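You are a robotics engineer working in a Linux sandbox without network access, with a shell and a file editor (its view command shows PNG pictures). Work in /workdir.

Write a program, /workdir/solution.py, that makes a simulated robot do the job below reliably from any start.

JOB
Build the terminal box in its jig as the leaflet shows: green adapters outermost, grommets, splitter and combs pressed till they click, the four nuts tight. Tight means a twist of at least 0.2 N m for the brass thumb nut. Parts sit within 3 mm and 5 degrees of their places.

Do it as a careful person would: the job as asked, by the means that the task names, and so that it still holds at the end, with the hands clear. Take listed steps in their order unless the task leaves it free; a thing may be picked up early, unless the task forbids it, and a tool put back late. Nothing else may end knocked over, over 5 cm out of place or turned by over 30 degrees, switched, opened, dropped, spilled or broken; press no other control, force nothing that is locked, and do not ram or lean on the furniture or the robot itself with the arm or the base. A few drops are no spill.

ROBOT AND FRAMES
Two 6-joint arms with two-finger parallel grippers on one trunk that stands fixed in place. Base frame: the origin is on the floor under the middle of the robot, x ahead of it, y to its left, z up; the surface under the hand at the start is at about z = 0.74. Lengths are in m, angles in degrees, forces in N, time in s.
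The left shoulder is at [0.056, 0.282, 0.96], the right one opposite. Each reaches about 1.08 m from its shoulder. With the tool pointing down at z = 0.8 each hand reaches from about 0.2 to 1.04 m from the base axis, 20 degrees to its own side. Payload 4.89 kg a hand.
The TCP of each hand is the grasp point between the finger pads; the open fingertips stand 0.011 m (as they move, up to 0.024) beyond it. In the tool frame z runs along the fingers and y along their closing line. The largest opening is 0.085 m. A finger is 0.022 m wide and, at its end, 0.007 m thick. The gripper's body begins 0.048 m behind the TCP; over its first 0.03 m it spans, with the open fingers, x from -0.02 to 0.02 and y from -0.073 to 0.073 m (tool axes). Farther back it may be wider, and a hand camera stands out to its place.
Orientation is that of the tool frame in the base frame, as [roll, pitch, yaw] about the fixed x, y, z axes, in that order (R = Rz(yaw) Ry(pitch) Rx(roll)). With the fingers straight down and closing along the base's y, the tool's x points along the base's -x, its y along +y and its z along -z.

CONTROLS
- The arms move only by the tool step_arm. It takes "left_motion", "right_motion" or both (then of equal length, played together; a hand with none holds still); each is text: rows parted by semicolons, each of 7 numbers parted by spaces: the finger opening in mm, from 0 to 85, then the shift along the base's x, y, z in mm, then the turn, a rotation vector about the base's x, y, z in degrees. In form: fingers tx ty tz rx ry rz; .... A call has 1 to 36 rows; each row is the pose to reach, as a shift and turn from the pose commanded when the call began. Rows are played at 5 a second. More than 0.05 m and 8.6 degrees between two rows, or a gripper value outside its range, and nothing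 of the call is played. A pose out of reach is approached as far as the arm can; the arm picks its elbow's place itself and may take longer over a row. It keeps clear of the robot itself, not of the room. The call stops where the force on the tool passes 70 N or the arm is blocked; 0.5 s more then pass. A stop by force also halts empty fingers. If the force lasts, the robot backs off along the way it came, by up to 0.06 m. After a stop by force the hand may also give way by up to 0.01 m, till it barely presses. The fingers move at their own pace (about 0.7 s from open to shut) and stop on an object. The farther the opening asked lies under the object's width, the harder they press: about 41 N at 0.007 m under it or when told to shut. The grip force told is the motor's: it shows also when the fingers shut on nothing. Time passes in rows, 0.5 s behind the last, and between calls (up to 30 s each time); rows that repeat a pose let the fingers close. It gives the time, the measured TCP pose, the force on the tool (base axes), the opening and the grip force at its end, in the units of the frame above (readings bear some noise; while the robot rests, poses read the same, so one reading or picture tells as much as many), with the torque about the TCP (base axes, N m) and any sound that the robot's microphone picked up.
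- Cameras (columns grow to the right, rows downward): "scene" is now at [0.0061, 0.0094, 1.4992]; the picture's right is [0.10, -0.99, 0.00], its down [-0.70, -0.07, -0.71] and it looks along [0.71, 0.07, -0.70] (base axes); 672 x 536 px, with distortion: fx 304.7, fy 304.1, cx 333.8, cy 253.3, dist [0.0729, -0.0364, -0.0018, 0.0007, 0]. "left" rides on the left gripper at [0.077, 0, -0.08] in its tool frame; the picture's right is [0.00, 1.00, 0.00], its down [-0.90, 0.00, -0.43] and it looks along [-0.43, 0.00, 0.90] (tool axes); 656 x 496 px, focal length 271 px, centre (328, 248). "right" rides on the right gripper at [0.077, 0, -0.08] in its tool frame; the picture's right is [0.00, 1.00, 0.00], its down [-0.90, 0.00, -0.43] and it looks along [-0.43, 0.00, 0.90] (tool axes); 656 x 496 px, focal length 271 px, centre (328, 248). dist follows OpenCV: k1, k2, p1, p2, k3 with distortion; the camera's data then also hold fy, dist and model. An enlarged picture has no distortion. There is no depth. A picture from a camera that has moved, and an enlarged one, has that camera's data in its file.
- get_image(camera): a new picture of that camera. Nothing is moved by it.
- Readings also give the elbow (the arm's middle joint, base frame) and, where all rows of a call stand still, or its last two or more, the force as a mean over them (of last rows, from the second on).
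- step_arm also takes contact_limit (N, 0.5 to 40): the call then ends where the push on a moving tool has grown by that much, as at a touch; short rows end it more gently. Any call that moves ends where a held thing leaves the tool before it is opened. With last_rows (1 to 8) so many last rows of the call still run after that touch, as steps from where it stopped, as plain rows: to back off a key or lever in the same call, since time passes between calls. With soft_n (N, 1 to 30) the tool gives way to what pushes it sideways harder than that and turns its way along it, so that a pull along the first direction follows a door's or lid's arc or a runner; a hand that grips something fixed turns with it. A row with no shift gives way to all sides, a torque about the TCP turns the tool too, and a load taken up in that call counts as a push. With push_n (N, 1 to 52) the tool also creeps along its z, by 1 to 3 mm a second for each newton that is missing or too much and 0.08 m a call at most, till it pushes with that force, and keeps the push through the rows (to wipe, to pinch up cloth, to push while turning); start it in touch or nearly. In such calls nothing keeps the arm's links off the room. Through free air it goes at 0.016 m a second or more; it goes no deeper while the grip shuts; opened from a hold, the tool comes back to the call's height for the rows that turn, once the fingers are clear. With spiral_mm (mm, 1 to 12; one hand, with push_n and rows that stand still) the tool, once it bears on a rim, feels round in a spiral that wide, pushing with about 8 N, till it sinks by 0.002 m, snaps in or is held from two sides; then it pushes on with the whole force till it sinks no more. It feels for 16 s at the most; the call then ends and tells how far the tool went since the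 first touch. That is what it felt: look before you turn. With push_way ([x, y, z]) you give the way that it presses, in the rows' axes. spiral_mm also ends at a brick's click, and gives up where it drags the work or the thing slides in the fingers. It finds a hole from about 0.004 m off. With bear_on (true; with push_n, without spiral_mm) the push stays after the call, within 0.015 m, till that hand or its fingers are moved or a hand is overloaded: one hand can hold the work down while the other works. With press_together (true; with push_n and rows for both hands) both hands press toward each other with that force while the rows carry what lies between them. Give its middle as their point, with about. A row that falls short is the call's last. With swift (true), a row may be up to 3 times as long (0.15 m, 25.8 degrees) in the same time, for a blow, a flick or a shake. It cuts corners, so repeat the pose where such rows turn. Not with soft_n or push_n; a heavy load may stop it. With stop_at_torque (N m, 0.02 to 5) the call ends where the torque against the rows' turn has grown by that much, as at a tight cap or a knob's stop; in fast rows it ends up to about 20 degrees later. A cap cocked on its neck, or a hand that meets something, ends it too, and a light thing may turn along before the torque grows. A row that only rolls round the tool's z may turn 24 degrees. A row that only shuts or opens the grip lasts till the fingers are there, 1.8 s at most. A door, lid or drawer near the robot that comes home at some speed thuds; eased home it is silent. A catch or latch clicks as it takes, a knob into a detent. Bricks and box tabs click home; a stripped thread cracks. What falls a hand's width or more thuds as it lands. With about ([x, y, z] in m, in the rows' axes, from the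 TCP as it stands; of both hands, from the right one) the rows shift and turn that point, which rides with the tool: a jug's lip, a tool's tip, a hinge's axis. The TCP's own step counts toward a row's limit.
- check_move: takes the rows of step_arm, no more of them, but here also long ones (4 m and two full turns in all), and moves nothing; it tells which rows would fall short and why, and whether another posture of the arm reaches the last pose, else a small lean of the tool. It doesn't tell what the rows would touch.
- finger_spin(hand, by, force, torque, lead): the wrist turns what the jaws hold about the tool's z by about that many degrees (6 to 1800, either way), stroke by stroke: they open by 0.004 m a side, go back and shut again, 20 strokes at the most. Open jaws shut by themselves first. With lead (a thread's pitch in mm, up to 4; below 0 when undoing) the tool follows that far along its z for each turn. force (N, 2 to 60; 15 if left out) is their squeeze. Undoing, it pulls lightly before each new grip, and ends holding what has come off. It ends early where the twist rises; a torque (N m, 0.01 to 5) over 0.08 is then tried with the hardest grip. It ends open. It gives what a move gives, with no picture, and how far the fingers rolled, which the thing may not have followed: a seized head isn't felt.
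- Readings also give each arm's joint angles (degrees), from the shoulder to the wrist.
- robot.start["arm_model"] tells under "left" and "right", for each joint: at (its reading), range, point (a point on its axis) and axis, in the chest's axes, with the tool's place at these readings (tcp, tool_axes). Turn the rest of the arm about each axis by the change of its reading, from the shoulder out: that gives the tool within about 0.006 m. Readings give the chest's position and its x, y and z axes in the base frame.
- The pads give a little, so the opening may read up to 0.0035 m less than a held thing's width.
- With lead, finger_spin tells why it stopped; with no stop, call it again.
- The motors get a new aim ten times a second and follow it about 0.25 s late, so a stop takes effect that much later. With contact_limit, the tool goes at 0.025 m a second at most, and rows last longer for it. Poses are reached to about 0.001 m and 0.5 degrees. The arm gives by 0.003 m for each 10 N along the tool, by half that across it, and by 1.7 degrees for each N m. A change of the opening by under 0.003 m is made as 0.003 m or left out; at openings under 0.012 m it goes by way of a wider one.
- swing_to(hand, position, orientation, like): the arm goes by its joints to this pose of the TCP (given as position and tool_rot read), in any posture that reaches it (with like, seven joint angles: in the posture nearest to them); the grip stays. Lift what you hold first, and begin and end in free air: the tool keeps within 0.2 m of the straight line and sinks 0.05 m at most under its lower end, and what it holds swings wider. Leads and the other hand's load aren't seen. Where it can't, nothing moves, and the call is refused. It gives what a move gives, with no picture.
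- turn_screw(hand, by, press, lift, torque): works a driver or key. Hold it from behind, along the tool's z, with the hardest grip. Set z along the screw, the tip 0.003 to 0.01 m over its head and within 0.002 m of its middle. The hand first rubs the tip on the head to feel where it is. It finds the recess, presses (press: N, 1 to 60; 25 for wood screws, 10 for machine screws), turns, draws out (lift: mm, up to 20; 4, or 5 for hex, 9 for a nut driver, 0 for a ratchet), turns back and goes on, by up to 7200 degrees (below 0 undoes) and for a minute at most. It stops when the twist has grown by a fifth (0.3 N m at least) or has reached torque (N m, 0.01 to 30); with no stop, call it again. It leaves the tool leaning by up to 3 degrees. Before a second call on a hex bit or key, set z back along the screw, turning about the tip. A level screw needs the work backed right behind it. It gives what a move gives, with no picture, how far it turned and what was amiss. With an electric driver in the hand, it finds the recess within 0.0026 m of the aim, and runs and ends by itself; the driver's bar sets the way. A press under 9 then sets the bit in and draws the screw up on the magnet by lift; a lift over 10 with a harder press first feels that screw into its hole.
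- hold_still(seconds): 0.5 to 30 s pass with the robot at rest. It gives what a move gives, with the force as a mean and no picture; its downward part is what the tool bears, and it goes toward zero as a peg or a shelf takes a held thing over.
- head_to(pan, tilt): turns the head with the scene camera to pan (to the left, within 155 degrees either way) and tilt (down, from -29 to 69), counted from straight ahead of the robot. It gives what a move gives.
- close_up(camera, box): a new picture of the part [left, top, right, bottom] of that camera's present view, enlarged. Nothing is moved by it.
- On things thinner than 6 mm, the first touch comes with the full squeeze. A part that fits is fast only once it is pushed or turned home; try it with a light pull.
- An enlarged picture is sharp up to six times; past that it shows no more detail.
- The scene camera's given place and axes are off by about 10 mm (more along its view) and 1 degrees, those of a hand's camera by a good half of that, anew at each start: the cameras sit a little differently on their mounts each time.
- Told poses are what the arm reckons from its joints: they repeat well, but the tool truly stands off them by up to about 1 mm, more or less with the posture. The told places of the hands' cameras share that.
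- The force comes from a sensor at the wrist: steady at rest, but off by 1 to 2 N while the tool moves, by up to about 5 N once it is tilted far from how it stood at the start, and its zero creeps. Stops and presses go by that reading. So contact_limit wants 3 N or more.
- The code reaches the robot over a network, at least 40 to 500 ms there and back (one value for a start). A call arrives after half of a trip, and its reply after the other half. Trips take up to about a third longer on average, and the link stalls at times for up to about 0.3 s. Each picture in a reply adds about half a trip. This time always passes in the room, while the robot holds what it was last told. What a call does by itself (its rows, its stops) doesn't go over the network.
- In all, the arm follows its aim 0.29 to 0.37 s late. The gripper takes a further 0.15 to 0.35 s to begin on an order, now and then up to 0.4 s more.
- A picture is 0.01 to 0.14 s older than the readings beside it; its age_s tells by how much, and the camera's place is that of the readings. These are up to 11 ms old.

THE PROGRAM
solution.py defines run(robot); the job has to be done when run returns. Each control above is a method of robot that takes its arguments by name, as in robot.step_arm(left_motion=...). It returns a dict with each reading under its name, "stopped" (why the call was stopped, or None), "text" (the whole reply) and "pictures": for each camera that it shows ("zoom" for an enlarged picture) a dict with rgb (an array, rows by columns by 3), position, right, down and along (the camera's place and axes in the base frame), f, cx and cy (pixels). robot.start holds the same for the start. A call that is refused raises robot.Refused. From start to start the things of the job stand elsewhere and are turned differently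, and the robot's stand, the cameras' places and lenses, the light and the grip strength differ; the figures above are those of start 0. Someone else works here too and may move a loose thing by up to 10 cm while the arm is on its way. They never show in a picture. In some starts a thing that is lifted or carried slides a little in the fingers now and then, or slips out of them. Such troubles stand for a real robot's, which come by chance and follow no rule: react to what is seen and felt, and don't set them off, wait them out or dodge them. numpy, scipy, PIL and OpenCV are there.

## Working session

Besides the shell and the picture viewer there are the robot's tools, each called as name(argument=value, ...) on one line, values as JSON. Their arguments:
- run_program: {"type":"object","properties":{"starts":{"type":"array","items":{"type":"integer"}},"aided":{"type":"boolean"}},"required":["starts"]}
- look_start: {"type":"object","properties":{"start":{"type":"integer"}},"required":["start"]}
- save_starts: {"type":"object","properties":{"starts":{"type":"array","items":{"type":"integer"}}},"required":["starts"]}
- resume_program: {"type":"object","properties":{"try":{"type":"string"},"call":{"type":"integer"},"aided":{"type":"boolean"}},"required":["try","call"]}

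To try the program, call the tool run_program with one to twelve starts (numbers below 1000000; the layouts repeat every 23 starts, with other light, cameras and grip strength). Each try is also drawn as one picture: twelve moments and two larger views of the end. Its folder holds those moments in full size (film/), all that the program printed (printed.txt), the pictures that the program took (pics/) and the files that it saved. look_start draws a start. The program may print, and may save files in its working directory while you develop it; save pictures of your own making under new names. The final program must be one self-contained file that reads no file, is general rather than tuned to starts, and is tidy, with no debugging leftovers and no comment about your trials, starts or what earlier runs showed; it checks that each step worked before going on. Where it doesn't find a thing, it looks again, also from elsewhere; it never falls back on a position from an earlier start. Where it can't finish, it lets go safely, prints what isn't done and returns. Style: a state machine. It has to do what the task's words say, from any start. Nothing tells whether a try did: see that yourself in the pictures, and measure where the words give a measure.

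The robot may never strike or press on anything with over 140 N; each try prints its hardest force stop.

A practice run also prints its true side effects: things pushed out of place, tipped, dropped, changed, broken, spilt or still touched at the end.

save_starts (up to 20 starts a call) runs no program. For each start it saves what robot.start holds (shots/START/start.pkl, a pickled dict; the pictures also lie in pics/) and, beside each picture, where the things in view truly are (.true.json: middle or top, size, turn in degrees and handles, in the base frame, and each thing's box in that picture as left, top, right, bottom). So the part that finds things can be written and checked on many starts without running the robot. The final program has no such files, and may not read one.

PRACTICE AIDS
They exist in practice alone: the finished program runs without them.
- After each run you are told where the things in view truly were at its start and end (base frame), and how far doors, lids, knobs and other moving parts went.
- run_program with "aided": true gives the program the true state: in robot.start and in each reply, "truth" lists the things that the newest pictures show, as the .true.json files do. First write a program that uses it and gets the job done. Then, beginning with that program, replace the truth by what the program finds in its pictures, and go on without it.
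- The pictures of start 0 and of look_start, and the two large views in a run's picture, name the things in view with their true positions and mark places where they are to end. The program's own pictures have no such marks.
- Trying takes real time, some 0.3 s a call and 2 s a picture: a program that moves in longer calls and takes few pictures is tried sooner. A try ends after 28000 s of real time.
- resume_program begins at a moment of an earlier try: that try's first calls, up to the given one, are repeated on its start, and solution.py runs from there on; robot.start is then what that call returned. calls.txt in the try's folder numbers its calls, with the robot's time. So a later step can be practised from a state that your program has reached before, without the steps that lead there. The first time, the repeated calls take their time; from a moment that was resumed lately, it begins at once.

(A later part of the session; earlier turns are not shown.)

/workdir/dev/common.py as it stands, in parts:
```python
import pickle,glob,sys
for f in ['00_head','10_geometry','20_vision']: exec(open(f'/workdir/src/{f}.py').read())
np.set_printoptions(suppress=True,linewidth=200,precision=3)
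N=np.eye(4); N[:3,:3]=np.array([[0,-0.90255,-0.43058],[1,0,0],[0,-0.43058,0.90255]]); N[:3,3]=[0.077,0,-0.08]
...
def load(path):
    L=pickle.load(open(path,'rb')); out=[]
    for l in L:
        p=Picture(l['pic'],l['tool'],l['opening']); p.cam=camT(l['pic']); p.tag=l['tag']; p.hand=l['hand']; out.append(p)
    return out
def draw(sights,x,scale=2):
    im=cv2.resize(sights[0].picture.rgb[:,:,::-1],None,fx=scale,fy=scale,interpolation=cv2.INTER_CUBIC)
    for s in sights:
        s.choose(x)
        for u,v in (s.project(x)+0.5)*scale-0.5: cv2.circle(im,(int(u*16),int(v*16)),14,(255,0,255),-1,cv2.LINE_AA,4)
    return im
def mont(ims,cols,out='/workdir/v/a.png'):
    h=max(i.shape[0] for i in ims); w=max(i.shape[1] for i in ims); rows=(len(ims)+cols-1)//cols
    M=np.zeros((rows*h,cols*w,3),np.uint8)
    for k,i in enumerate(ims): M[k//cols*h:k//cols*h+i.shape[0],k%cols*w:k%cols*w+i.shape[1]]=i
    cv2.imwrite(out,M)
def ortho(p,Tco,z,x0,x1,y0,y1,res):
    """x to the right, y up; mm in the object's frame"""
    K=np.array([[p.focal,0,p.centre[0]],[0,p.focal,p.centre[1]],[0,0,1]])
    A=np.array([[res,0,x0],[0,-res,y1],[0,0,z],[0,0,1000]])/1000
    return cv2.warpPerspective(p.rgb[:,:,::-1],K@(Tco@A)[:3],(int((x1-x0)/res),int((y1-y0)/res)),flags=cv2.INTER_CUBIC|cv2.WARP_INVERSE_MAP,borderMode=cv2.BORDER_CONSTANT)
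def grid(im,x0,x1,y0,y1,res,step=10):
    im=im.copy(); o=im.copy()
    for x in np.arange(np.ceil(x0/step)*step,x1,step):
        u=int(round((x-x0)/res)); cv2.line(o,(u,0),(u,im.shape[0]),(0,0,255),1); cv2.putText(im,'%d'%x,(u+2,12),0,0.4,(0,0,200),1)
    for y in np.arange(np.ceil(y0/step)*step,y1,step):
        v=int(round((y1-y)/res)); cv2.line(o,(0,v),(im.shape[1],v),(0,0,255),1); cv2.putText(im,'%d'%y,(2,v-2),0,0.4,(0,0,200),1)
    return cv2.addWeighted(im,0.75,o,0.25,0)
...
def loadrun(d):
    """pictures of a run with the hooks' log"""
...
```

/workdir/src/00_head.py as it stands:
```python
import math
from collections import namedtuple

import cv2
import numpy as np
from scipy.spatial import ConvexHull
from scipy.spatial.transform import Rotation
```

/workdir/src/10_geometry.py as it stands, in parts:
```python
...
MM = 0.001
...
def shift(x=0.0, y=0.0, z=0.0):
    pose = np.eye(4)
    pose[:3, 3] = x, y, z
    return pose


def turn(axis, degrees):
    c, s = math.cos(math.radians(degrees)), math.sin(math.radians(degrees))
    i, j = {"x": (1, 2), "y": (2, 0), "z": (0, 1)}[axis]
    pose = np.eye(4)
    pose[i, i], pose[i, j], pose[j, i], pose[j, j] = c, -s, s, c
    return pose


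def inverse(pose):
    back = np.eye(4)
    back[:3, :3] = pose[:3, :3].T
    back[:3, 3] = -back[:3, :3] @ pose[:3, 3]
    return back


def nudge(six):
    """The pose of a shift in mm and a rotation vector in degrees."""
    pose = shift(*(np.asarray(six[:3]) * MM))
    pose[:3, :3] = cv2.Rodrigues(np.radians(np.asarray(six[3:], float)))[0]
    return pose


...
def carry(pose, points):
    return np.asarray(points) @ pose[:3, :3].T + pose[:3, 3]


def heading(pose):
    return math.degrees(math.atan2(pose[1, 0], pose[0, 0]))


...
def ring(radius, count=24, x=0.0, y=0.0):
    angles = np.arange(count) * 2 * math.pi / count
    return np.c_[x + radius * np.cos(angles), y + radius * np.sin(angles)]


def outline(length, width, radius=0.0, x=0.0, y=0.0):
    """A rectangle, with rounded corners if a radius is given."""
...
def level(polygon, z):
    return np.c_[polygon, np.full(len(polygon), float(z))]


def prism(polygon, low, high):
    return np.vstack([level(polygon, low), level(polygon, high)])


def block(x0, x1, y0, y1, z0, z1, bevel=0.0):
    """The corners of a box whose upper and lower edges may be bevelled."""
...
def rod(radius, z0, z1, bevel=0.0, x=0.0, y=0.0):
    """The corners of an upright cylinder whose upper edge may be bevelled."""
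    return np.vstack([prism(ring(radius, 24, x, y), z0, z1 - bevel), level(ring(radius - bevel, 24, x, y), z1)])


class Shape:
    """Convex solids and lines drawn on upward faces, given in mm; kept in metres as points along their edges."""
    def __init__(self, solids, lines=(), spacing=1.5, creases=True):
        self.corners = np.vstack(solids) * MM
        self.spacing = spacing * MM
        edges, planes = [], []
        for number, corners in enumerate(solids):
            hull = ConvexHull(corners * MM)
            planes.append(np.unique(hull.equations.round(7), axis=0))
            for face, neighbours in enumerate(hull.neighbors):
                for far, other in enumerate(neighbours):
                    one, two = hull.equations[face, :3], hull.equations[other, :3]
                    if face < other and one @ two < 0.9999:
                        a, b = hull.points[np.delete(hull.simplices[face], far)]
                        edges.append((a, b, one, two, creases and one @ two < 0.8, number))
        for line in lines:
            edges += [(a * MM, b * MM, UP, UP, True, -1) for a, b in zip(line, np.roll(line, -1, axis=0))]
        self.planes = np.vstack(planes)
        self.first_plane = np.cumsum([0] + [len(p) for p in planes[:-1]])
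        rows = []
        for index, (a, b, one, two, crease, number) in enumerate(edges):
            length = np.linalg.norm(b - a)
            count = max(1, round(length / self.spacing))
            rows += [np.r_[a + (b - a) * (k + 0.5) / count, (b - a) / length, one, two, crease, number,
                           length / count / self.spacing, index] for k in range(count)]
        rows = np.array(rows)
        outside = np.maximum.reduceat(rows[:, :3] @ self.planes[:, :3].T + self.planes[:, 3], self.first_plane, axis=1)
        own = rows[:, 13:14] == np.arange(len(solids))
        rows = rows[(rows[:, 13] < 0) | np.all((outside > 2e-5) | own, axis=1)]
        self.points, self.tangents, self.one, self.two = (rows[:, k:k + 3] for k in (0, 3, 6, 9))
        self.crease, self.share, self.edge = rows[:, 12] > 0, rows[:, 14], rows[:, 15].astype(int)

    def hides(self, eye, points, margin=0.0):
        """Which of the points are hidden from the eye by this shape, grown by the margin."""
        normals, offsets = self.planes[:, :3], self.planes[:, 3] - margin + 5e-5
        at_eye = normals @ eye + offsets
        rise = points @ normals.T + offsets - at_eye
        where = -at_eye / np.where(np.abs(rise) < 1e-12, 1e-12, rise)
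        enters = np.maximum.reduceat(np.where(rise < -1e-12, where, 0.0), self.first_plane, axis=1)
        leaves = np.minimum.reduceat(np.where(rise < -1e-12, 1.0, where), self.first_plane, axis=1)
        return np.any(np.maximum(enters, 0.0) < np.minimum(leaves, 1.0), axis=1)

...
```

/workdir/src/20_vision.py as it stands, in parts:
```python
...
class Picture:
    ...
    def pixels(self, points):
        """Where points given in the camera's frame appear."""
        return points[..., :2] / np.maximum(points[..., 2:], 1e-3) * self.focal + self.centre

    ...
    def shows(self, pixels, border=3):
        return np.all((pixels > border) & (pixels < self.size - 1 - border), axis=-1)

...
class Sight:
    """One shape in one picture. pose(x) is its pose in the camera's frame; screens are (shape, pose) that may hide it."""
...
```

```bash
cd /workdir && cat > /tmp/a.py <<'E'
exec(open('/workdir/dev/common.py').read())
A=load('runs/004_start0/log.pkl')
P=loadrun('runs/006_start3')
mont([A[0].rgb[:,:,::-1],A[25].rgb[:,:,::-1],P[0].rgb[:,:,::-1],P[1].rgb[:,:,::-1]],2)
import json
d=json.load(open('shots/0/pics/000_scene.true.json')); print(d[0] if isinstance(d,list) else d)
E
python3 /tmp/a.py | cut -c1-600
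```

```text
{'time_s': 0.0, 'things': [{'name': 'green duplex adapter', 'centre': [0.622, -0.053, 0.753], 'size': [0.027, 0.018, 0.026], 'yaw': -102.0, 'tilt': 0, 'foot_top_z': [0.74, 0.766], 'box': [361, 279, 370, 289]}, {'name': 'blue duplex adapter', 'centre': [0.741, -0.071, 0.753], 'size': [0.027, 0.018, 0.026], 'yaw': -1.0, 'tilt': 0, 'foot_top_z': [0.74, 0.766], 'box': [369, 253, 375, 264]}, {'name': 'blue duplex adapter', 'centre': [0.634, 0.019, 0.753], 'size': [0.027, 0.018, 0.026], 'yaw': 71.0, 'tilt': 0, 'foot_top_z': [0.74, 0.766], 'box': [338, 275, 348, 284]}, {'name': 'green duplex adapter'
```

View /workdir/v/a.png

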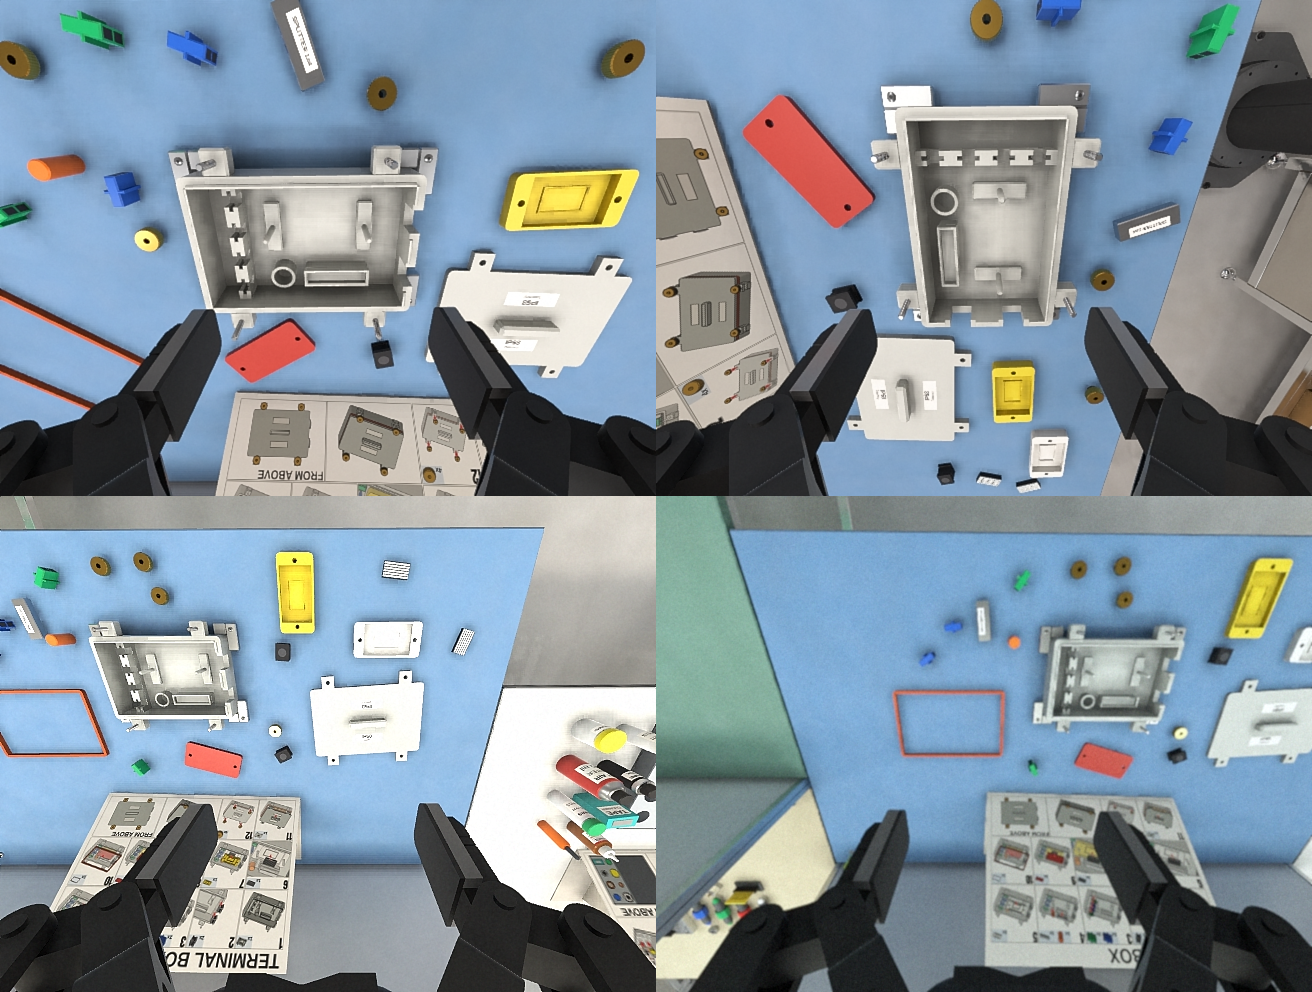

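```bash
cd /workdir && cat > /tmp/a.py <<'E'
exec(open('/workdir/dev/common.py').read())
import json
# per-thing colour statistics using truth boxes
from collections import defaultdict
out=defaultdict(list)
ims=[]
for s in range(12):
    P=loadrun(f'runs/006_start{s}')
    for p in P[:2]:
        rgb=p.rgb.astype(np.float32)
        reg=rgb[60:280,200:560].reshape(-1,3) if p.hand=='right' else rgb[60:280,20:480].reshape(-1,3)
        T=np.median(reg,0)
        print(s,p.hand,T,end=' | ')
        for t in p.truth or []:
            l,tp,r,b=t['box']
            q=rgb[max(tp,0):b+1,max(l,0):r+1].reshape(-1,3)
            if len(q)<20: continue
            def uv(c): c=c+12; return np.stack([np.log(c[...,0]/c[...,1]),np.log(c[...,2]/c[...,1]),np.log(c.mean(-1))],-1)
            d=uv(q)-uv(T); m=np.hypot(d[:,0],d[:,1])+0.3*np.abs(d[:,2])
            k=m>max(0.2,0.7*np.percentile(m,90))
            if k.sum()>3: out[t['name']].append(np.r_[np.median(d[k],0),np.median(uv(q)[k],0)[:2]])
    print()
for n,v in out.items():
    v=np.array(v); print('%-24s'%n,len(v),np.percentile(v,3,0).round(2),np.median(v,0).round(2),np.percentile(v,97,0).round(2))
E
python3 /tmp/a.py
```

```text
0 left [144. 180. 217.] | Traceback (most recent call last):
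  File "/tmp/a.py", line 15, in <module>
    l,tp,r,b=t['box']
             ~^^^^^^^
KeyError: 'box'
```

```bash
cd /workdir && cat > /tmp/a.py <<'E'
exec(open('/workdir/dev/common.py').read())
import json
P=loadrun('runs/006_start0'); print(P[0].truth[0])
# gather full truth per layout
TR={}
for s in range(20):
    L={}
    src=[json.load(open(f))['things'] for f in glob.glob(f'shots/{s}/pics/*.true.json')]
    if s<12: src+=[p.truth or [] for p in loadrun(f'runs/006_start{s}')]
    for l in src:
        for t in l: L[(t['name'],round(t['centre'][0],2),round(t['centre'][1],2))]=t
    TR[s]=list(L.values())
pickle.dump(TR,open('dev/truth.pkl','wb'))
print([len(v) for v in TR.values()]); print(sorted({t['name'] for v in TR.values() for t in v}))
for s,v in TR.items():
    o=[]
    for t in v:
        c=np.array(t['centre'][:2]); dl=np.linalg.norm(c-[.06,.42]); dr=np.linalg.norm(c-[.06,-.42])
        if min(dl,dr)>0.91: o.append('%s L%.2f R%.2f y%d'%(t['name'].split()[-1][:5],dl,dr,t['yaw']))
    print(s,sum(np.linalg.norm(np.array(t['centre'][:2])-[.06,.42])>0.915 for t in v),o)
E
python3 /tmp/a.py
```

```text
{'name': 'green duplex adapter', 'centre': [0.622, -0.053, 0.753], 'size': [0.027, 0.018, 0.026], 'yaw': -102.0, 'tilt': 0, 'foot_top_z': [0.74, 0.766]}
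[16, 16, 16, 16, 16, 16, 16, 16, 16, 16, 16, 16, 16, 16, 16, 16, 16, 16, 16, 16]
['blue duplex adapter', 'brass thumb nut', 'cable grommet', 'cassette lid', 'drying capsule', 'green duplex adapter', 'housing cover', 'mini splitter', 'rim gasket', 'splice comb', 'white splice cassette', 'yellow splice cassette']
0 4 ['lid L0.97 R1.01 y-56', 'gaske L1.12 R0.92 y-130', 'gromm L0.93 R1.09 y-77']
1 5 ['adapt L1.17 R0.92 y-143', 'lid L0.98 R1.00 y130']
2 4 ['lid L0.93 R1.10 y-96']
3 3 ['adapt L1.00 R1.03 y-154', 'lid L0.94 R1.09 y-107']
4 5 ['lid L0.94 R1.05 y73', 'gaske L1.11 R0.91 y138', 'split L0.98 R0.97 y0']
5 4 ['adapt L1.04 R1.02 y-16', 'lid L0.94 R1.06 y-91']
6 4 ['adapt L1.01 R1.02 y-75', 'lid L0.95 R1.06 y-87']
7 4 ['adapt L0.96 R1.02 y-161', 'gaske L1.02 R0.93 y85', 'cover L0.93 R1.35 y-178']
8 4 ['adapt L0.94 R1.10 y-63', 'lid L1.01 R1.05 y-71', 'gaske L1.14 R1.01 y104']
9 5 ['adapt L0.93 R0.98 y133', 'lid L0.93 R1.08 y-106', 'gromm L0.92 R1.16 y-124']
10 4 ['lid L0.97 R1.03 y-77', 'gromm L0.92 R1.09 y-153']
11 5 ['lid L1.01 R1.16 y112', 'gaske L1.02 R1.00 y-89', 'cover L0.92 R1.33 y-1']
12 3 ['lid L0.94 R1.03 y93', 'split L1.02 R1.01 y-22']
13 5 ['lid L0.92 R1.10 y-118', 'cover L0.95 R1.32 y145', 'split L0.99 R0.92 y-29']
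14 5 ['adapt L0.99 R0.94 y-177', 'lid L0.95 R1.11 y83', 'split L0.92 R0.98 y37']
15 5 ['lid L0.95 R1.06 y-95', 'gaske L1.11 R0.98 y140']
16 2 ['gaske L1.07 R0.97 y-92']
17 5 ['lid L0.94 R1.02 y-81', 'gaske L1.13 R0.92 y90']
18 3 ['lid L0.92 R1.14 y-113']
19 4 ['lid L0.92 R1.12 y-5', 'gaske L1.06 R0.92 y89', 'cover L0.96 R1.31 y-40', 'nut L0.95 R1.02 y143']
```

```bash
cd /workdir && cat > /tmp/a.py <<'E'
exec(open('/workdir/dev/common.py').read())
from collections import defaultdict
out=defaultdict(list)
def uv(c): c=c+12; return np.stack([np.log(c[...,0]/c[...,1]),np.log(c[...,2]/c[...,1]),np.log(c.mean(-1))],-1)
for s in range(12):
    P=loadrun(f'runs/006_start{s}')
    for p in P[:2]:
        rgb=p.rgb.astype(np.float32)
        reg=rgb[60:280,200:560].reshape(-1,3) if p.hand=='right' else rgb[60:280,20:480].reshape(-1,3)
        T=np.median(reg,0)
        print(T.astype(int),end=' ')
        for t in p.truth or []:
            c=np.array(t['centre']); px=p.pixels(carry(inverse(p.cam),c[None]))[0]; h=int(max(t['size'])*0.5*560+4)
            if not p.shows(px,h) or px[1]>310: continue
            u,v=px.astype(int); q=rgb[v-h:v+h+1,u-h:u+h+1].reshape(-1,3)
            d=uv(q)-uv(T); m=np.hypot(d[:,0],d[:,1])+0.3*np.abs(d[:,2])
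            k=m>max(0.2,0.7*np.percentile(m,95))
            if k.sum()>3: out[t['name']].append(np.r_[np.median(d[k],0),np.median(uv(q)[k],0)[:2]])
    print()
for n,v in out.items():
    v=np.array(v); print('%-24s'%n,len(v),np.percentile(v,3,0).round(2),np.median(v,0).round(2),np.percentile(v,97,0).round(2))
E
python3 /tmp/a.py
```

```text
[144 180 217] [121 159 200] 
[145 186 228] [121 149 178] 
[134 170 207] [110 140 168] 
[153 194 231] [124 166 205] 
[125 160 200] [175 222 254] 
[129 158 189] [128 163 200] 
[129 166 197] [127 182 231] 
[137 182 218] [157 202 238] 
[125 164 208] [134 183 237] 
[115 146 171] [133 172 201] 
[112 147 183] [131 171 211] 
[111 147 181] [154 198 244] 
blue duplex adapter      36 [-0.4   0.31 -0.94 -0.69  0.49] [-0.33  0.43 -0.52 -0.56  0.61] [-0.18  0.51 -0.21 -0.42  0.7 ]
white splice cassette    13 [ 0.21 -0.21  0.27 -0.02 -0.05] [ 0.24 -0.2   0.33  0.   -0.01] [ 0.24 -0.17  0.37  0.04  0.01]
yellow splice cassette   21 [ 0.27 -1.31 -0.11  0.   -1.11] [ 0.33 -1.21 -0.02  0.09 -1.  ] [ 0.35 -1.03  0.01  0.15 -0.87]
cassette lid             24 [ 0.88 -0.29 -0.28  0.64 -0.11] [ 0.98 -0.26 -0.22  0.73 -0.07] [ 1.03 -0.21 -0.16  0.79 -0.04]
housing cover            16 [ 0.22 -0.22  0.27 -0.08 -0.06] [ 0.22 -0.21  0.29 -0.   -0.03] [ 0.23 -0.19  0.31  0.03  0.01]
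cable grommet            43 [ 0.19 -0.16 -1.34 -0.11  0.  ] [ 0.21 -0.14 -0.94 -0.02  0.05] [ 0.22 -0.08 -0.86  0.02  0.09]
mini splitter            22 [ 0.21 -0.21 -0.28 -0.07 -0.03] [ 0.22 -0.19 -0.08 -0.01  0.  ] [ 0.23 -0.15  0.25  0.03  0.04]
splice comb              30 [ 0.19 -0.2  -1.01 -0.12 -0.03] [ 0.22 -0.18  0.24 -0.02  0.  ] [ 0.23 -0.11  0.31  0.02  0.06]
brass thumb nut          22 [ 0.42 -0.87 -0.78  0.13 -0.69] [ 0.43 -0.83 -0.64  0.2  -0.65] [ 0.45 -0.8  -0.46  0.24 -0.6 ]
green duplex adapter     36 [-1.05 -0.65 -0.94 -1.3  -0.47] [-0.93 -0.58 -0.36 -1.18 -0.38] [-0.54 -0.42 -0.27 -0.77 -0.28]
drying capsule           18 [ 0.53 -0.91 -0.65  0.3  -0.72] [ 0.74 -0.65 -0.13  0.47 -0.46] [ 0.82 -0.51  0.    0.59 -0.31]
rim gasket               14 [ 0.52 -0.39 -0.54  0.27 -0.23] [ 0.68 -0.28 -0.23  0.45 -0.1 ] [ 0.75 -0.14 -0.15  0.51  0.03]
```

```bash
cd /workdir && cat > /tmp/a.py <<'E'
exec(open('/workdir/dev/common.py').read())
A=load('runs/004_start0/log.pkl')
M=nudge([2.67,0.99,5.92,0.716,-0.265,0.42])
T1=shift(.799,.116,.74)@turn('z',-89)@nudge([16.5,-3,0,0,0,-0.9])
ims=[]
for k in(0,10,25,35):
    p=A[k]; box=(-150,150,-115,115)
    ims.append(grid(ortho(p,inverse(p.cam@M)@T1,12,*box,0.5),*box,0.5,20))
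mont(ims,2)
E
python3 /tmp/a.py
```

```text
(no output)
```

View /workdir/v/a.png

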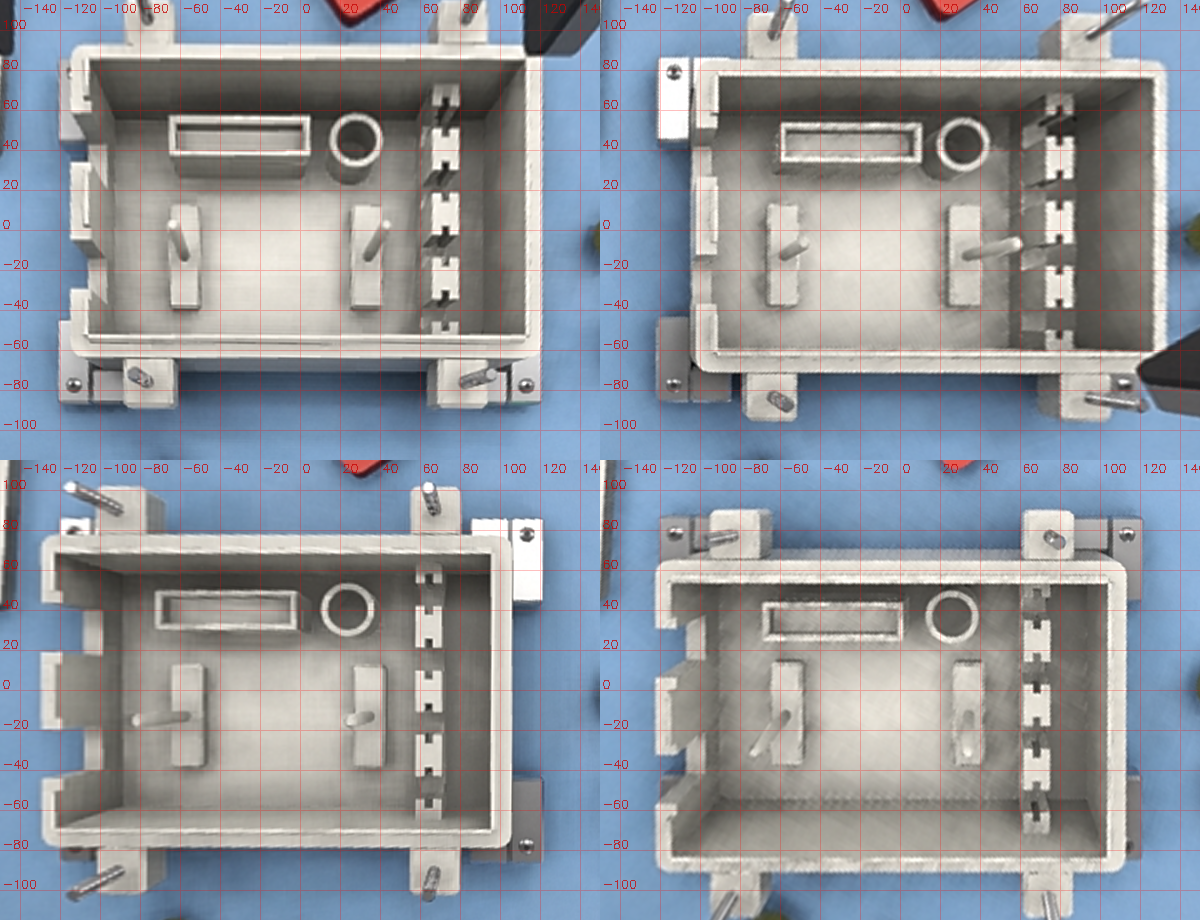

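```bash
cd /workdir && python3 - <<'E'
s=open('src/10_geometry.py').read()
s=s.replace('''        self.corners = np.vstack(solids) * MM
''','''        self.solids = [corners * MM for corners in solids]
        self.corners = np.vstack(self.solids)
''')
s=s.replace('''        outside = np.maximum.reduceat(rows[:, :3] @ self.planes[:, :3].T + self.planes[:, 3], self.first_plane, axis=1)
        own = rows[:, 13:14] == np.arange(len(solids))
        rows = rows[(rows[:, 13] < 0) | np.all((outside > 2e-5) | own, axis=1)]''','''        own = rows[:, 13:14] == np.arange(len(solids))
        rows = rows[(rows[:, 13] < 0) | np.all((self.gaps(rows[:, :3]) > 2e-5) | own, axis=1)]''')
s=s.replace('''    def hides(self''','''    def gaps(self, points):
        """How far each point lies outside each solid."""
        return np.maximum.reduceat(points @ self.planes[:, :3].T + self.planes[:, 3], self.first_plane, axis=1)

    def hides(self''')
open('src/10_geometry.py','w').write(s)
E
cat > src/15_models.py <<'E'


# ---------------------------------------------------------------------------------------------------------------------
# The housing, the parts and the hand (mm). The housing's x points to its adapter end, its y to its back.
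# ---------------------------------------------------------------------------------------------------------------------

TABLE = 0.74
BOTH = (-1, 1)
STUDS = [(x, y) for x, y in ((-70, -80), (70, 80), (70, -80), (-70, 80))]


def housing_shape():
    rim = outline(208, 138, 6)
    solids = [prism(np.vstack([rim[s * rim[:, 1] > 0], [[-104, 60 * s], [104, 60 * s]]]), 0, 42) for s in BOTH]
    solids += [block(95, 104, -60, 60, 0, 42), block(-104, -95, -60, 60, 0, 18), block(-95, 95, -60, 60, 0, 4)]
    solids += [block(-104, -95, a, b, 18, 42) for a, b in ((-60, -39), (-17, 17), (39, 60))]
    solids += [block(-95, 95, 60 * s, 63 * s, 41, 46, 0.8) for s in BOTH] + [block(95, 98, -60, 60, 41, 46, 0.8)]
    solids += [rod(3, 10, 48, 1, x, -13) for x in (-58, 34)] + [block(x - 8, x + 8, -38, 12, 2, 10, 1) for x in (-58, 34)]
    solids += [block(-63, 3, 29, 47, 3, 27), rod(12.6, 3, 21, 0, 26, 39)]
    solids += [block(x, x + 4.1, y + 5.4 * s, y + 9.5 * s, 3, 30) for x in (60, 67.9) for y in (-45, -15, 15, 45) for s in BOTH]
    solids += [block(60, 72, a, b, 3, 30) for a, b in ((-60, -54.5), (-35.5, -24.5), (-5.5, 5.5), (24.5, 35.5), (54.5, 60))]
    solids += [rod(3, 40, 67, 1, x, y) for x, y in STUDS]
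    solids += [block(x - 11, x + 11, y - 11, y + 11, 0, 42, 2) for x, y in STUDS]
    return Shape(solids, [level(outline(60.6, 12.6, 0, -30, 38), 26), level(ring(9.6, 24, 26, 39), 21)], 2.0)


def plate(length, width, height):
    return prism(outline(length, width, 6), 0, height)


def cassette_shape():
    end = outline(112, 56, 6)
    solids = [prism(np.vstack([end[s * end[:, 0] > 0], [[40 * s, -28], [40 * s, 28]]]), 0, 12) for s in BOTH]
    solids += [block(-40, 40, 25 * s, 28 * s, 0, 12) for s in BOTH]
    solids += [block(-40, 40, -25, 25, 0, 2), block(-22.4, 22.4, -13.4, 13.4, 1, 5)]
    return Shape(solids, [level(ring(3.5, 16, 46 * s), 12) for s in BOTH])


def gasket_shape():
    rim = outline(208, 138, 6)
    solids = [prism(np.vstack([rim[s * rim[:, 1] > 0], [[-104, 63 * s], [104, 63 * s]]]), 0, 8) for s in BOTH]
    return Shape(solids + [block(98 * s, 104 * s, -63, 63, 0, 8) for s in BOTH], spacing=3.0)


def cover_shape():
    solids = [plate(208, 138, 8), block(-30, 30, -7, 7, 5, 26, 3)]
    solids += [block(x - 11, x + 11, y - 11, y + 11, 0, 8) for x, y in STUDS]
    return Shape(solids, [level(ring(3.5, 16, x, y), 8) for x, y in STUDS], 3.0)


HOUSING = housing_shape()
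JIG = Shape([block(105 * sx, 120 * sx, 44 * sy, 85 * sy, 0, 14) for sx in BOTH for sy in BOTH]
            + [block(82 * sx, 105 * sx, 70 * sy, 85 * sy, 0, 14) for sx in BOTH for sy in BOTH], spacing=20)
ADAPTER = Shape([block(-13.7, 13.7, -5.05, 5.05, 0, 26, 1.2), block(-1.5, 1.5, -9, 9, 0, 26, 1)], spacing=0.8)
GROMMET = Shape([block(5 * s, 8.8 * s, -14, 14, 0, 24, 1.3) for s in BOTH] + [block(-5, 5, -10.5, 10.5, 0, 24, 1.3)], spacing=0.8)
CAPSULE = Shape([rod(9, 0, 38, 1.5)], spacing=1.0)
SPLITTER = Shape([block(-30, 30, -6, 6, 0, 21)], spacing=1.0)
CASSETTE = cassette_shape()
COMB = Shape([block(-20, 20, -11, 11, 0, 7.5)], spacing=1.0)
LID = Shape([plate(112, 56, 8)], [level(ring(3.5, 16, 46 * s), 8) for s in BOTH])
GASKET = gasket_shape()
COVER = cover_shape()
NUT = Shape([rod(12.3, 5, 15, 1), rod(7, 0, 6)], [level(ring(3.2, 16), 15)], 1.0)


def fingertip(opening):
    """How far the fingertips stand beyond the TCP."""
    return math.sqrt(57.5 ** 2 - (opening / 2 - 5.5) ** 2) - 33.2


@functools.lru_cache(maxsize=None)
def hand_shape(opening):
    """The gripper and its camera in the tool's frame, at an opening in whole mm."""
    tip, half = fingertip(opening), opening / 2
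    pad = np.vstack([outline(22, 9, 4.4, 0, tip - 4.5), [[-11, tip - 37.5], [11, tip - 37.5]]])
    solids = []
    for s in BOTH:
        solids.append(np.array([[x, s * y, z] for x, z in pad for y in (half, half + 6.4)]))
        solids.append(np.array([[x, s * y, z] for x in (-7, 7) for y, z in (
            (half + 3, tip - 2), (half + 8, tip - 2), (half + 13.5, tip - 9), (half + 13.5, tip - 38), (half + 3, tip - 38))]))
        solids.append(np.array([[x, s * y, z] for x in (-19.5, 19.5) for y, z in (
            (half, tip - 38), (half + 15, tip - 35), (half + 32, tip - 56), (max(half + 32, 62), -85), (10, -85))]))
    solids += [block(-38, 38, -43, 43, -260, -100), block(-30, 30, -43, 43, -100, -62), block(-57, -30, -25, 25, -125, -83)]
    solids.append(np.array([[x, y, z] for y in (-22, 22) for x, z in ((62, -85), (101, -68), (112, -92), (30, -125), (30, -105))]))
    return Shape(solids, spacing=3.0)
E
sed -i 's/^import math$/import functools\nimport math/' src/00_head.py
sed -i "s/for f in \['00_head','10_geometry','20_vision'\]: exec(open(f'\/workdir\/src\/{f}.py').read())/for f in sorted(glob.glob('\/workdir\/src\/*.py')): exec(compile(open(f).read(),f,'exec'))/" dev/common.py
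cat > /tmp/a.py <<'E'
exec(open('/workdir/dev/common.py').read())
B=load('runs/005_start0/log.pkl')
M=nudge([2.1,0.1,5.9,0.51,-0.2,0.51])
ims=[]
for k in (42,45,48,51):
    p=B[k]; s=Sight(p,hand_shape(int(round(p.opening*1000))),lambda x:inverse(N@M))
    ims.append(draw([s],[0],1))
mont(ims,2)
E
python3 /tmp/a.py
```

```text
(no output)
```

View /workdir/v/a.png

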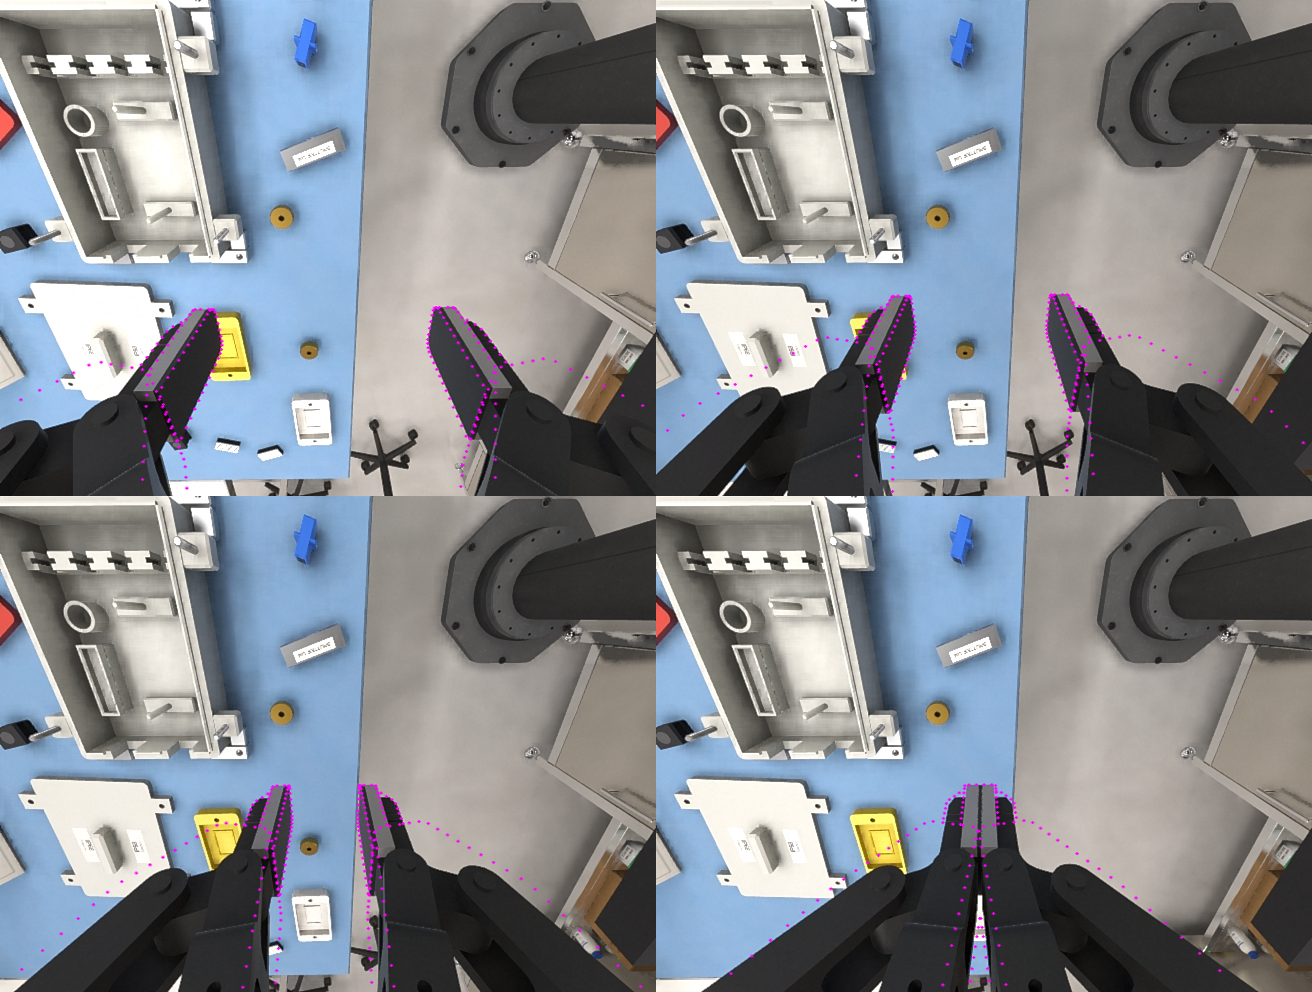

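```bash
cd /workdir && python3 - <<'E'
s=open('src/15_models.py').read()
s=s.replace("for x in (-19.5, 19.5) for y, z","for x in (-14, 14) for y, z")
open('src/15_models.py','w').write(s)
E
cat > src/17_kinds.py <<'E'


def resting(shape, *turns):
    """The pose in which a shape, turned so, lies on the ground with its middle over the origin."""
    pose = functools.reduce(np.matmul, [turn(*one) for one in turns], np.eye(4))
    corners = carry(pose, shape.corners)
    low, high = corners.min(0), corners.max(0)
    return shift(-(low[0] + high[0]) / 2, -(low[1] + high[1]) / 2, -low[2]) @ pose


class Kind:
    """A sort of part: its shape, its tints, and the ways it can lie, of which the first is the way it is supplied."""

    def __init__(self, name, count, shape, tints, rests=((),), round_=False):
        self.name, self.count, self.shape, self.tints, self.round = name, count, shape, tints, round_
        self.rests = [resting(shape, *turns) for turns in rests]
        self.middle = (shape.corners.min(0) + shape.corners.max(0)) / 2
        self.radius = np.linalg.norm(shape.corners - self.middle, axis=1).max()


KINDS = {kind.name: kind for kind in [
    Kind("grommet", 2, GROMMET, ("black",), [[("y", 90)], [], [("x", 90)]]),
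    Kind("green adapter", 2, ADAPTER, ("green",)),
    Kind("blue adapter", 2, ADAPTER, ("blue",)),
    Kind("splitter", 1, SPLITTER, ("grey",), [[("x", -90)], []]),
    Kind("capsule", 1, CAPSULE, ("orange", "red", "brass"), round_=True),
    Kind("white cassette", 1, CASSETTE, ("grey",)),
    Kind("yellow cassette", 1, CASSETTE, ("yellow", "brass")),
    Kind("comb", 2, COMB, ("grey", "black")),
    Kind("lid", 1, LID, ("red",)),
    Kind("gasket", 1, GASKET, ("red", "orange", "grey", "brass")),
    Kind("cover", 1, COVER, ("grey",)),
    Kind("nut", 4, NUT, ("brass", "yellow", "grey"), round_=True),
]}
E
cat > src/25_finding.py <<'E'


# ---------------------------------------------------------------------------------------------------------------------
# Finding things by their tint and outline
# ---------------------------------------------------------------------------------------------------------------------

TINTS = {"table": (0.0, 0.0), "grey": (0.22, -0.18), "blue": (-0.33, 0.42), "green": (-0.8, -0.55), "red": (0.95, -0.26),
         "orange": (0.8, -0.65), "yellow": (0.33, -1.2), "brass": (0.43, -0.8), "black": (9.0, 9.0)}
TINT_NAMES = list(TINTS)
Finding = namedtuple("Finding", "kind pose score")


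def colour_of(rgb):
    """Red against green, blue against green, and brightness, all as logarithms."""
    logs = np.log(np.asarray(rgb, np.float32) + 12)
    return np.stack([logs[..., 0] - logs[..., 1], logs[..., 2] - logs[..., 1], logs.mean(-1)], -1)


def table_colour(picture):
    colours = colour_of(picture.rgb[:picture.size[1] * 3 // 5]).reshape(-1, 3)
    return np.median(colours[(colours[:, 1] - colours[:, 0] > 0.25) & (colours[:, 1] > 0.06)], axis=0)


def tint_map(picture, table):
    """For each pixel, the number of the tint that is nearest to its colour."""
    colours = colour_of(cv2.GaussianBlur(picture.rgb, (0, 0), 0.7)) - table
    distances = [np.hypot(colours[..., 0] - u, colours[..., 1] - v) for u, v in TINTS.values()]
    tints = np.argmin(distances, axis=0)
    tints[(tints <= TINT_NAMES.index("grey")) & (colours[..., 2] < -0.8)] = TINT_NAMES.index("black")
    return tints


def silhouette(picture, shape, pose, window=None, scale=1.0):
    """The pixels that a shape covers, within a window (left, top, width, height) of the picture shrunk by scale."""
    left, top, width, height = window or (0, 0, *picture.size)
    mask = np.zeros((round(height * scale), round(width * scale)), np.uint8)
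    for solid in shape.solids:
        seen = carry(pose, solid)
        if seen[:, 2].max() > 0.02:
            pixels = (picture.pixels(np.maximum(seen, [-9, -9, 0.01])) - (left, top) + 0.5) * scale - 0.5
            cv2.fillConvexPoly(mask, cv2.convexHull(np.round(pixels * 8).astype(np.int32)), 1, shift=3)
    return mask > 0


def grown(mask, pixels):
    disc = cv2.getStructuringElement(cv2.MORPH_ELLIPSE, (2 * abs(round(pixels)) + 1,) * 2)
    return (cv2.dilate if pixels > 0 else cv2.erode)(mask.astype(np.uint8), disc) > 0


def middle_of(mask):
    return np.argwhere(mask).mean(0)[::-1]


def on_plane(picture, camera, pixels, height):
    """The points at this height that show at these pixels."""
    rays = picture.rays(pixels) @ camera[:3, :3].T
    return camera[:3, 3] + rays * ((height - camera[2, 3]) / np.minimum(rays[:, 2:], -0.05))


class Patch:
    """A connected piece of a picture that isn't table, cut out with some margin and shrunk to a handy size."""

    def __init__(self, picture, camera, mask, hidden):
        left, top, width, height = cv2.boundingRect(mask.astype(np.uint8))
        pad = max(width, height) // 2 + 3
        self.picture, self.camera, self.back = picture, camera, inverse(camera)
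        self.window = (left - pad, top - pad, width + 2 * pad, height + 2 * pad)
        self.scale = min(2.0, 130 / max(self.window[2:]))
        self.mask, self.open = self.cut(mask), self.cut(~hidden)
        self.pixel = middle_of(mask)

    def cut(self, mask):
        left, top, width, height = self.window
        edge = (self.scale - 1) / 2
        warp = np.array([[self.scale, 0, edge - left * self.scale], [0, self.scale, edge - top * self.scale]])
        return cv2.warpAffine(mask.astype(np.float32), warp, (round(width * self.scale), round(height * self.scale))) > 0.5

    def match(self, shape, rest, yaw, floor):
        """How well the shape, lying so, covers this patch when its middle is put on the patch's, and its pose then."""
        height = floor + carry(rest, shape.corners)[:, 2].max() / 2
        aim, overlap = self.pixel, 0.0
        for _ in range(3):
            x, y, _ = on_plane(self.picture, self.camera, [aim], height)[0]
            pose = shift(x, y, floor) @ turn("z", yaw) @ rest
            whole = silhouette(self.picture, shape, self.back @ pose, self.window, self.scale)
            drawn = whole & self.open
            if not drawn.any() or not self.mask.any():
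                break
            overlap = (drawn & self.mask).sum() / (drawn | self.mask).sum() * (drawn.sum() / whole.sum()) ** 0.35
            aim = aim + (middle_of(self.mask) - middle_of(drawn)) / self.scale
        return overlap, pose

    def best_match(self, shape, rest, floor, yaws):
        yaw = max(yaws, key=lambda angle: self.match(shape, rest, angle, floor)[0])
        tries = [self.match(shape, rest, yaw + step, floor) for step in ((-6, -4, -2, 0, 2, 4, 6) if len(yaws) > 1 else (0,))]
        return max(tries, key=lambda one: one[0])


def patches(picture, camera, table, screens):
    """The patches on the table that the screens, (shape, pose in the camera's frame), leave free, with their tints."""
    tints = tint_map(picture, table)
    count, labels, stats, _ = cv2.connectedComponentsWithStats(grown(tints == 0, -2).astype(np.uint8))
    hidden = np.ones(tints.shape, np.uint8)
    large = np.flatnonzero(stats[1:, 4] > 0.15 * stats[1:, 4].max(initial=0)) + 1
    if len(large):
        cv2.fillConvexPoly(hidden, cv2.convexHull(cv2.findNonZero(np.isin(labels, large).astype(np.uint8))), 0)
    hidden = hidden > 0
    per_mm = picture.focal * MM / (camera[2, 3] - TABLE)
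    for shape, pose in screens:
        hidden |= grown(silhouette(picture, shape, pose), 1 + 2 * per_mm)
    mask = grown(grown((tints > 0) & ~hidden, 1 + per_mm / 2), -1 - per_mm / 2) & ~hidden
    count, labels, stats, _ = cv2.connectedComponentsWithStats(mask.astype(np.uint8))
    for label in range(1, count):
        if stats[label, 4] > 60 * per_mm ** 2:
            piece = labels == label
            core = grown(piece, -1) if grown(piece, -1).sum() > 0.3 * piece.sum() else piece
            shares = np.bincount(tints[core], minlength=len(TINTS))[1:]
            yield Patch(picture, camera, piece, hidden), dict(zip(TINT_NAMES[1:], shares / max(shares.sum(), 1)))


def find(picture, camera, table, screens, kinds, any_rest=False):
    """The best reading of each patch as a part of one of these kinds."""
    findings = []
    for patch, shares in patches(picture, camera, table, screens):
        readings = []
        for kind in kinds:
            tinted = sum(shares[name] for name in kind.tints) * min(1.0, 0.75 + shares[kind.tints[0]])
            for rest in kind.rests if any_rest else kind.rests[:1]:
                if tinted > 0.4 and patch.match(kind.shape, rest, 0, TABLE)[0] > (0.25 if kind.radius < 0.1 else 0.0):
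                    upright_round = kind.round and abs(rest[2, 2]) > 0.9
                    overlap, pose = patch.best_match(kind.shape, rest, TABLE, [0] if upright_round else range(0, 180, 12))
                    readings.append(Finding(kind, pose, overlap * min(1.0, 0.2 + tinted)))
        if readings:
            findings.append(max(readings, key=lambda one: one.score))
    return findings
E
cat > /tmp/a.py <<'E'
exec(open('/workdir/dev/common.py').read())
import time
TR=pickle.load(open('dev/truth.pkl','rb'))
HK=Kind('housing',1,Shape([s/MM for s in HOUSING.solids[:8]+HOUSING.solids[-4:]+JIG.solids],spacing=20),('grey',))
for s in range(12):
    P=loadrun(f'runs/006_start{s}'); t0=time.process_time(); o=[]
    for p in P[:2]:
        cam=p.tool@N
        F=find(p,cam,table_colour(p),[(hand_shape(85),inverse(N))],list(KINDS.values())+[HK])
        for f in F:
            c=carry(f.pose,f.kind.middle)
            if f.kind.name=='housing': o.append('H(%.3f %.3f %d %.2f)'%(*c[:2],heading(f.pose),f.score)); continue
            key={'green adapter':'green','blue adapter':'blue','white cassette':'white','yellow cassette':'yellow'}.get(f.kind.name,f.kind.name)
            d=min([np.linalg.norm(np.array(t['centre'][:2])-c[:2]) for t in TR[s] if key in t['name']])
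            o.append('%s%s%d'%(f.kind.name[:3],'!' if d>0.02 and key!='nut' else '',f.score*100))
        o.append('|')
    print(s,'%.1fs'%(time.process_time()-t0),' '.join(o))
E
python3 /tmp/a.py
```

```text
0 1.5s spl70 gre77 blu82 nut94 nut94 whi95 com89 H(0.802 0.092 90 0.94) cap66 yel92 blu88 com88 nut90 cov97 gro68 gas!44 lid89 gro73 H(1.169 0.153 90 0.23) | spl85 gre86 blu85 nut94 nut93 nut94 spl!80 H(0.792 0.099 90 0.95) cap63 blu81 yel91 gre77 nut77 cov97 gas76 gro74 lid91 com!70 H(1.155 0.220 84 0.22) gro!64 |
1 1.7s nut94 gre82 spl69 com88 cap85 gro75 com!58 nut92 com93 H(0.794 0.106 90 0.92) yel94 gas!41 whi97 cov98 lid95 H(1.146 0.009 96 0.41) gro!19 gas!26 | gre89 H(0.883 -0.591 6 0.46) spl83 cap68 com92 com!64 com!84 blu86 nut93 nut93 H(0.817 0.094 88 0.69) yel91 blu77 gas68 whi69 cov97 gre77 H(1.197 -0.576 119 0.69) H(1.158 -0.000 92 0.59) gro!38 |
2 1.2s nut94 whi97 nut94 blu87 nut94 gro67 com91 gro64 H(0.787 0.186 82 0.63) spl75 cov96 com82 gas54 lid96 H(1.126 0.227 92 0.39) cov!7 | nut85 nut92 blu89 nut92 gro95 gre84 gro94 H(0.784 0.177 96 0.67) cap70 com!62 blu89 cov97 gre84 gas55 lid91 H(1.158 0.278 92 0.19) com!61 |
3 1.7s yel98 nut94 nut95 com85 gre91 nut95 spl!38 blu49 H(0.800 0.143 92 0.92) whi97 com89 gro70 cov96 gas21 nut86 lid94 gro74 gre84 H(1.171 0.102 90 0.19) | H(0.884 -0.532 0 0.44) nut92 yel95 nut94 gre79 nut91 spl94 blu76 H(0.805 0.155 90 0.92) spl!79 cap63 com!67 blu67 cov90 gas78 nut82 lid93 gro66 gre62 H(1.196 -0.505 126 0.65) H(1.158 0.180 90 0.31) |
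4 1.7s nut89 nut92 com94 whi96 nut93 blu77 com!70 com!76 H(0.797 0.099 92 0.88) yel89 gre42 cov97 com92 gas!33 lid94 H(1.146 0.091 88 0.20) gas!25 gas!19 | nut86 nut88 blu83 com81 nut86 blu84 com!65 nut90 nut84 nut55 H(0.793 0.094 90 0.90) yel91 gre62 gre70 com80 cov84 gas!24 spl86 lid97 H(1.131 0.161 92 0.32) |
5 1.8s gro85 com92 com90 spl64 nut93 gre87 whi96 yel91 H(0.796 0.075 90 0.72) cov97 nut83 gro73 lid93 gre88 H(1.153 0.095 100 0.20) | gro80 com76 nut93 nut93 spl92 nut94 gre80 whi97 blu74 yel!69 H(0.784 0.094 90 0.94) cap58 gas66 cov91 nut87 blu33 com!64 lid95 gre65 H(1.130 0.163 94 0.31) cov!22 com!31 |
6 1.5s com89 cap52 nut94 com90 nut93 nut91 gro83 spl71 whi96 yel92 H(0.784 0.099 90 0.92) gas53 cov97 gro71 lid97 blu72 H(1.167 0.084 54 0.21) | cap74 nut88 gre77 com81 nut91 nut90 blu77 com!61 spl87 whi!91 yel95 gre74 H(0.792 0.088 92 0.89) nut94 gas62 cov90 com!68 lid97 blu61 H(1.128 0.090 94 0.51) |
7 1.5s nut85 nut95 nut94 gre87 nut94 whi96 com93 nut54 H(0.797 0.194 90 0.95) com!60 yel91 com!73 com86 blu79 gas65 cov97 lid93 gre78 H(1.157 0.161 94 0.25) cov!7 | nut82 nut94 nut93 gre85 spl84 nut94 cap75 com83 H(0.798 0.188 90 0.88) gro85 yel97 blu72 blu67 gas78 cov89 lid97 gre76 H(1.154 0.227 86 0.23) cov!4 |
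8 1.8s com84 gro73 nut91 spl78 nut94 yel96 gre78 whi93 H(0.865 0.193 90 0.68) blu81 com84 cov92 cap82 gro69 gas!86 gre75 nut90 com!58 H(1.176 0.313 90 0.79) com!43 whi!60 | gro84 nut91 spl73 nut93 yel96 gre80 H(0.844 0.192 88 0.91) spl!82 cap65 nut85 cov88 blu59 gas84 com!75 lid95 gre73 nut89 whi!53 H(1.201 0.095 10 0.82) H(1.189 0.379 38 0.64) |
9 1.6s com90 gro74 gre87 spl85 nut94 com92 whi96 nut92 blu84 H(0.798 0.200 92 0.94) yel94 nut94 gas29 cov96 cap78 blu76 lid94 com!72 whi!47 cov!63 H(1.150 0.291 90 0.86) nut25 | gro85 gre84 spl77 nut94 nut93 nut94 blu80 H(0.795 0.193 90 0.92) nut88 yel78 gre79 gas72 cap56 cov84 blu74 lid92 gro67 H(1.168 0.211 84 0.24) nut48 |
10 1.8s cap87 nut60 yel93 spl79 com96 nut92 gre76 H(0.804 0.145 90 0.91) whi97 com!58 nut92 com91 nut92 gas41 cov97 lid94 com!65 H(1.180 0.076 42 0.20) cov!10 | H(0.878 -0.535 2 0.43) cap77 nut94 yel98 spl77 com85 nut91 gre82 blu80 H(0.795 0.151 92 0.90) nut93 gre77 com81 spl!79 nut89 blu73 gas63 cov92 lid95 gro65 H(1.133 0.114 92 0.41) H(1.196 -0.512 128 0.66) |
11 1.9s blu81 com!62 nut93 whi97 com94 nut92 spl70 nut93 com86 nut93 yel94 H(0.848 0.245 90 0.95) cap81 blu60 com!64 gre78 cov98 gas81 lid89 whi!56 H(1.207 0.326 90 0.76) cov!8 | blu80 nut91 com!31 gas!33 com83 nut94 spl94 nut94 nut93 H(0.845 0.243 88 0.89) yel91 nut78 blu64 gre72 gre38 cov91 gas68 H(1.147 0.153 136 0.54) com!61 gro!38 cov!66 cov!8 |
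```

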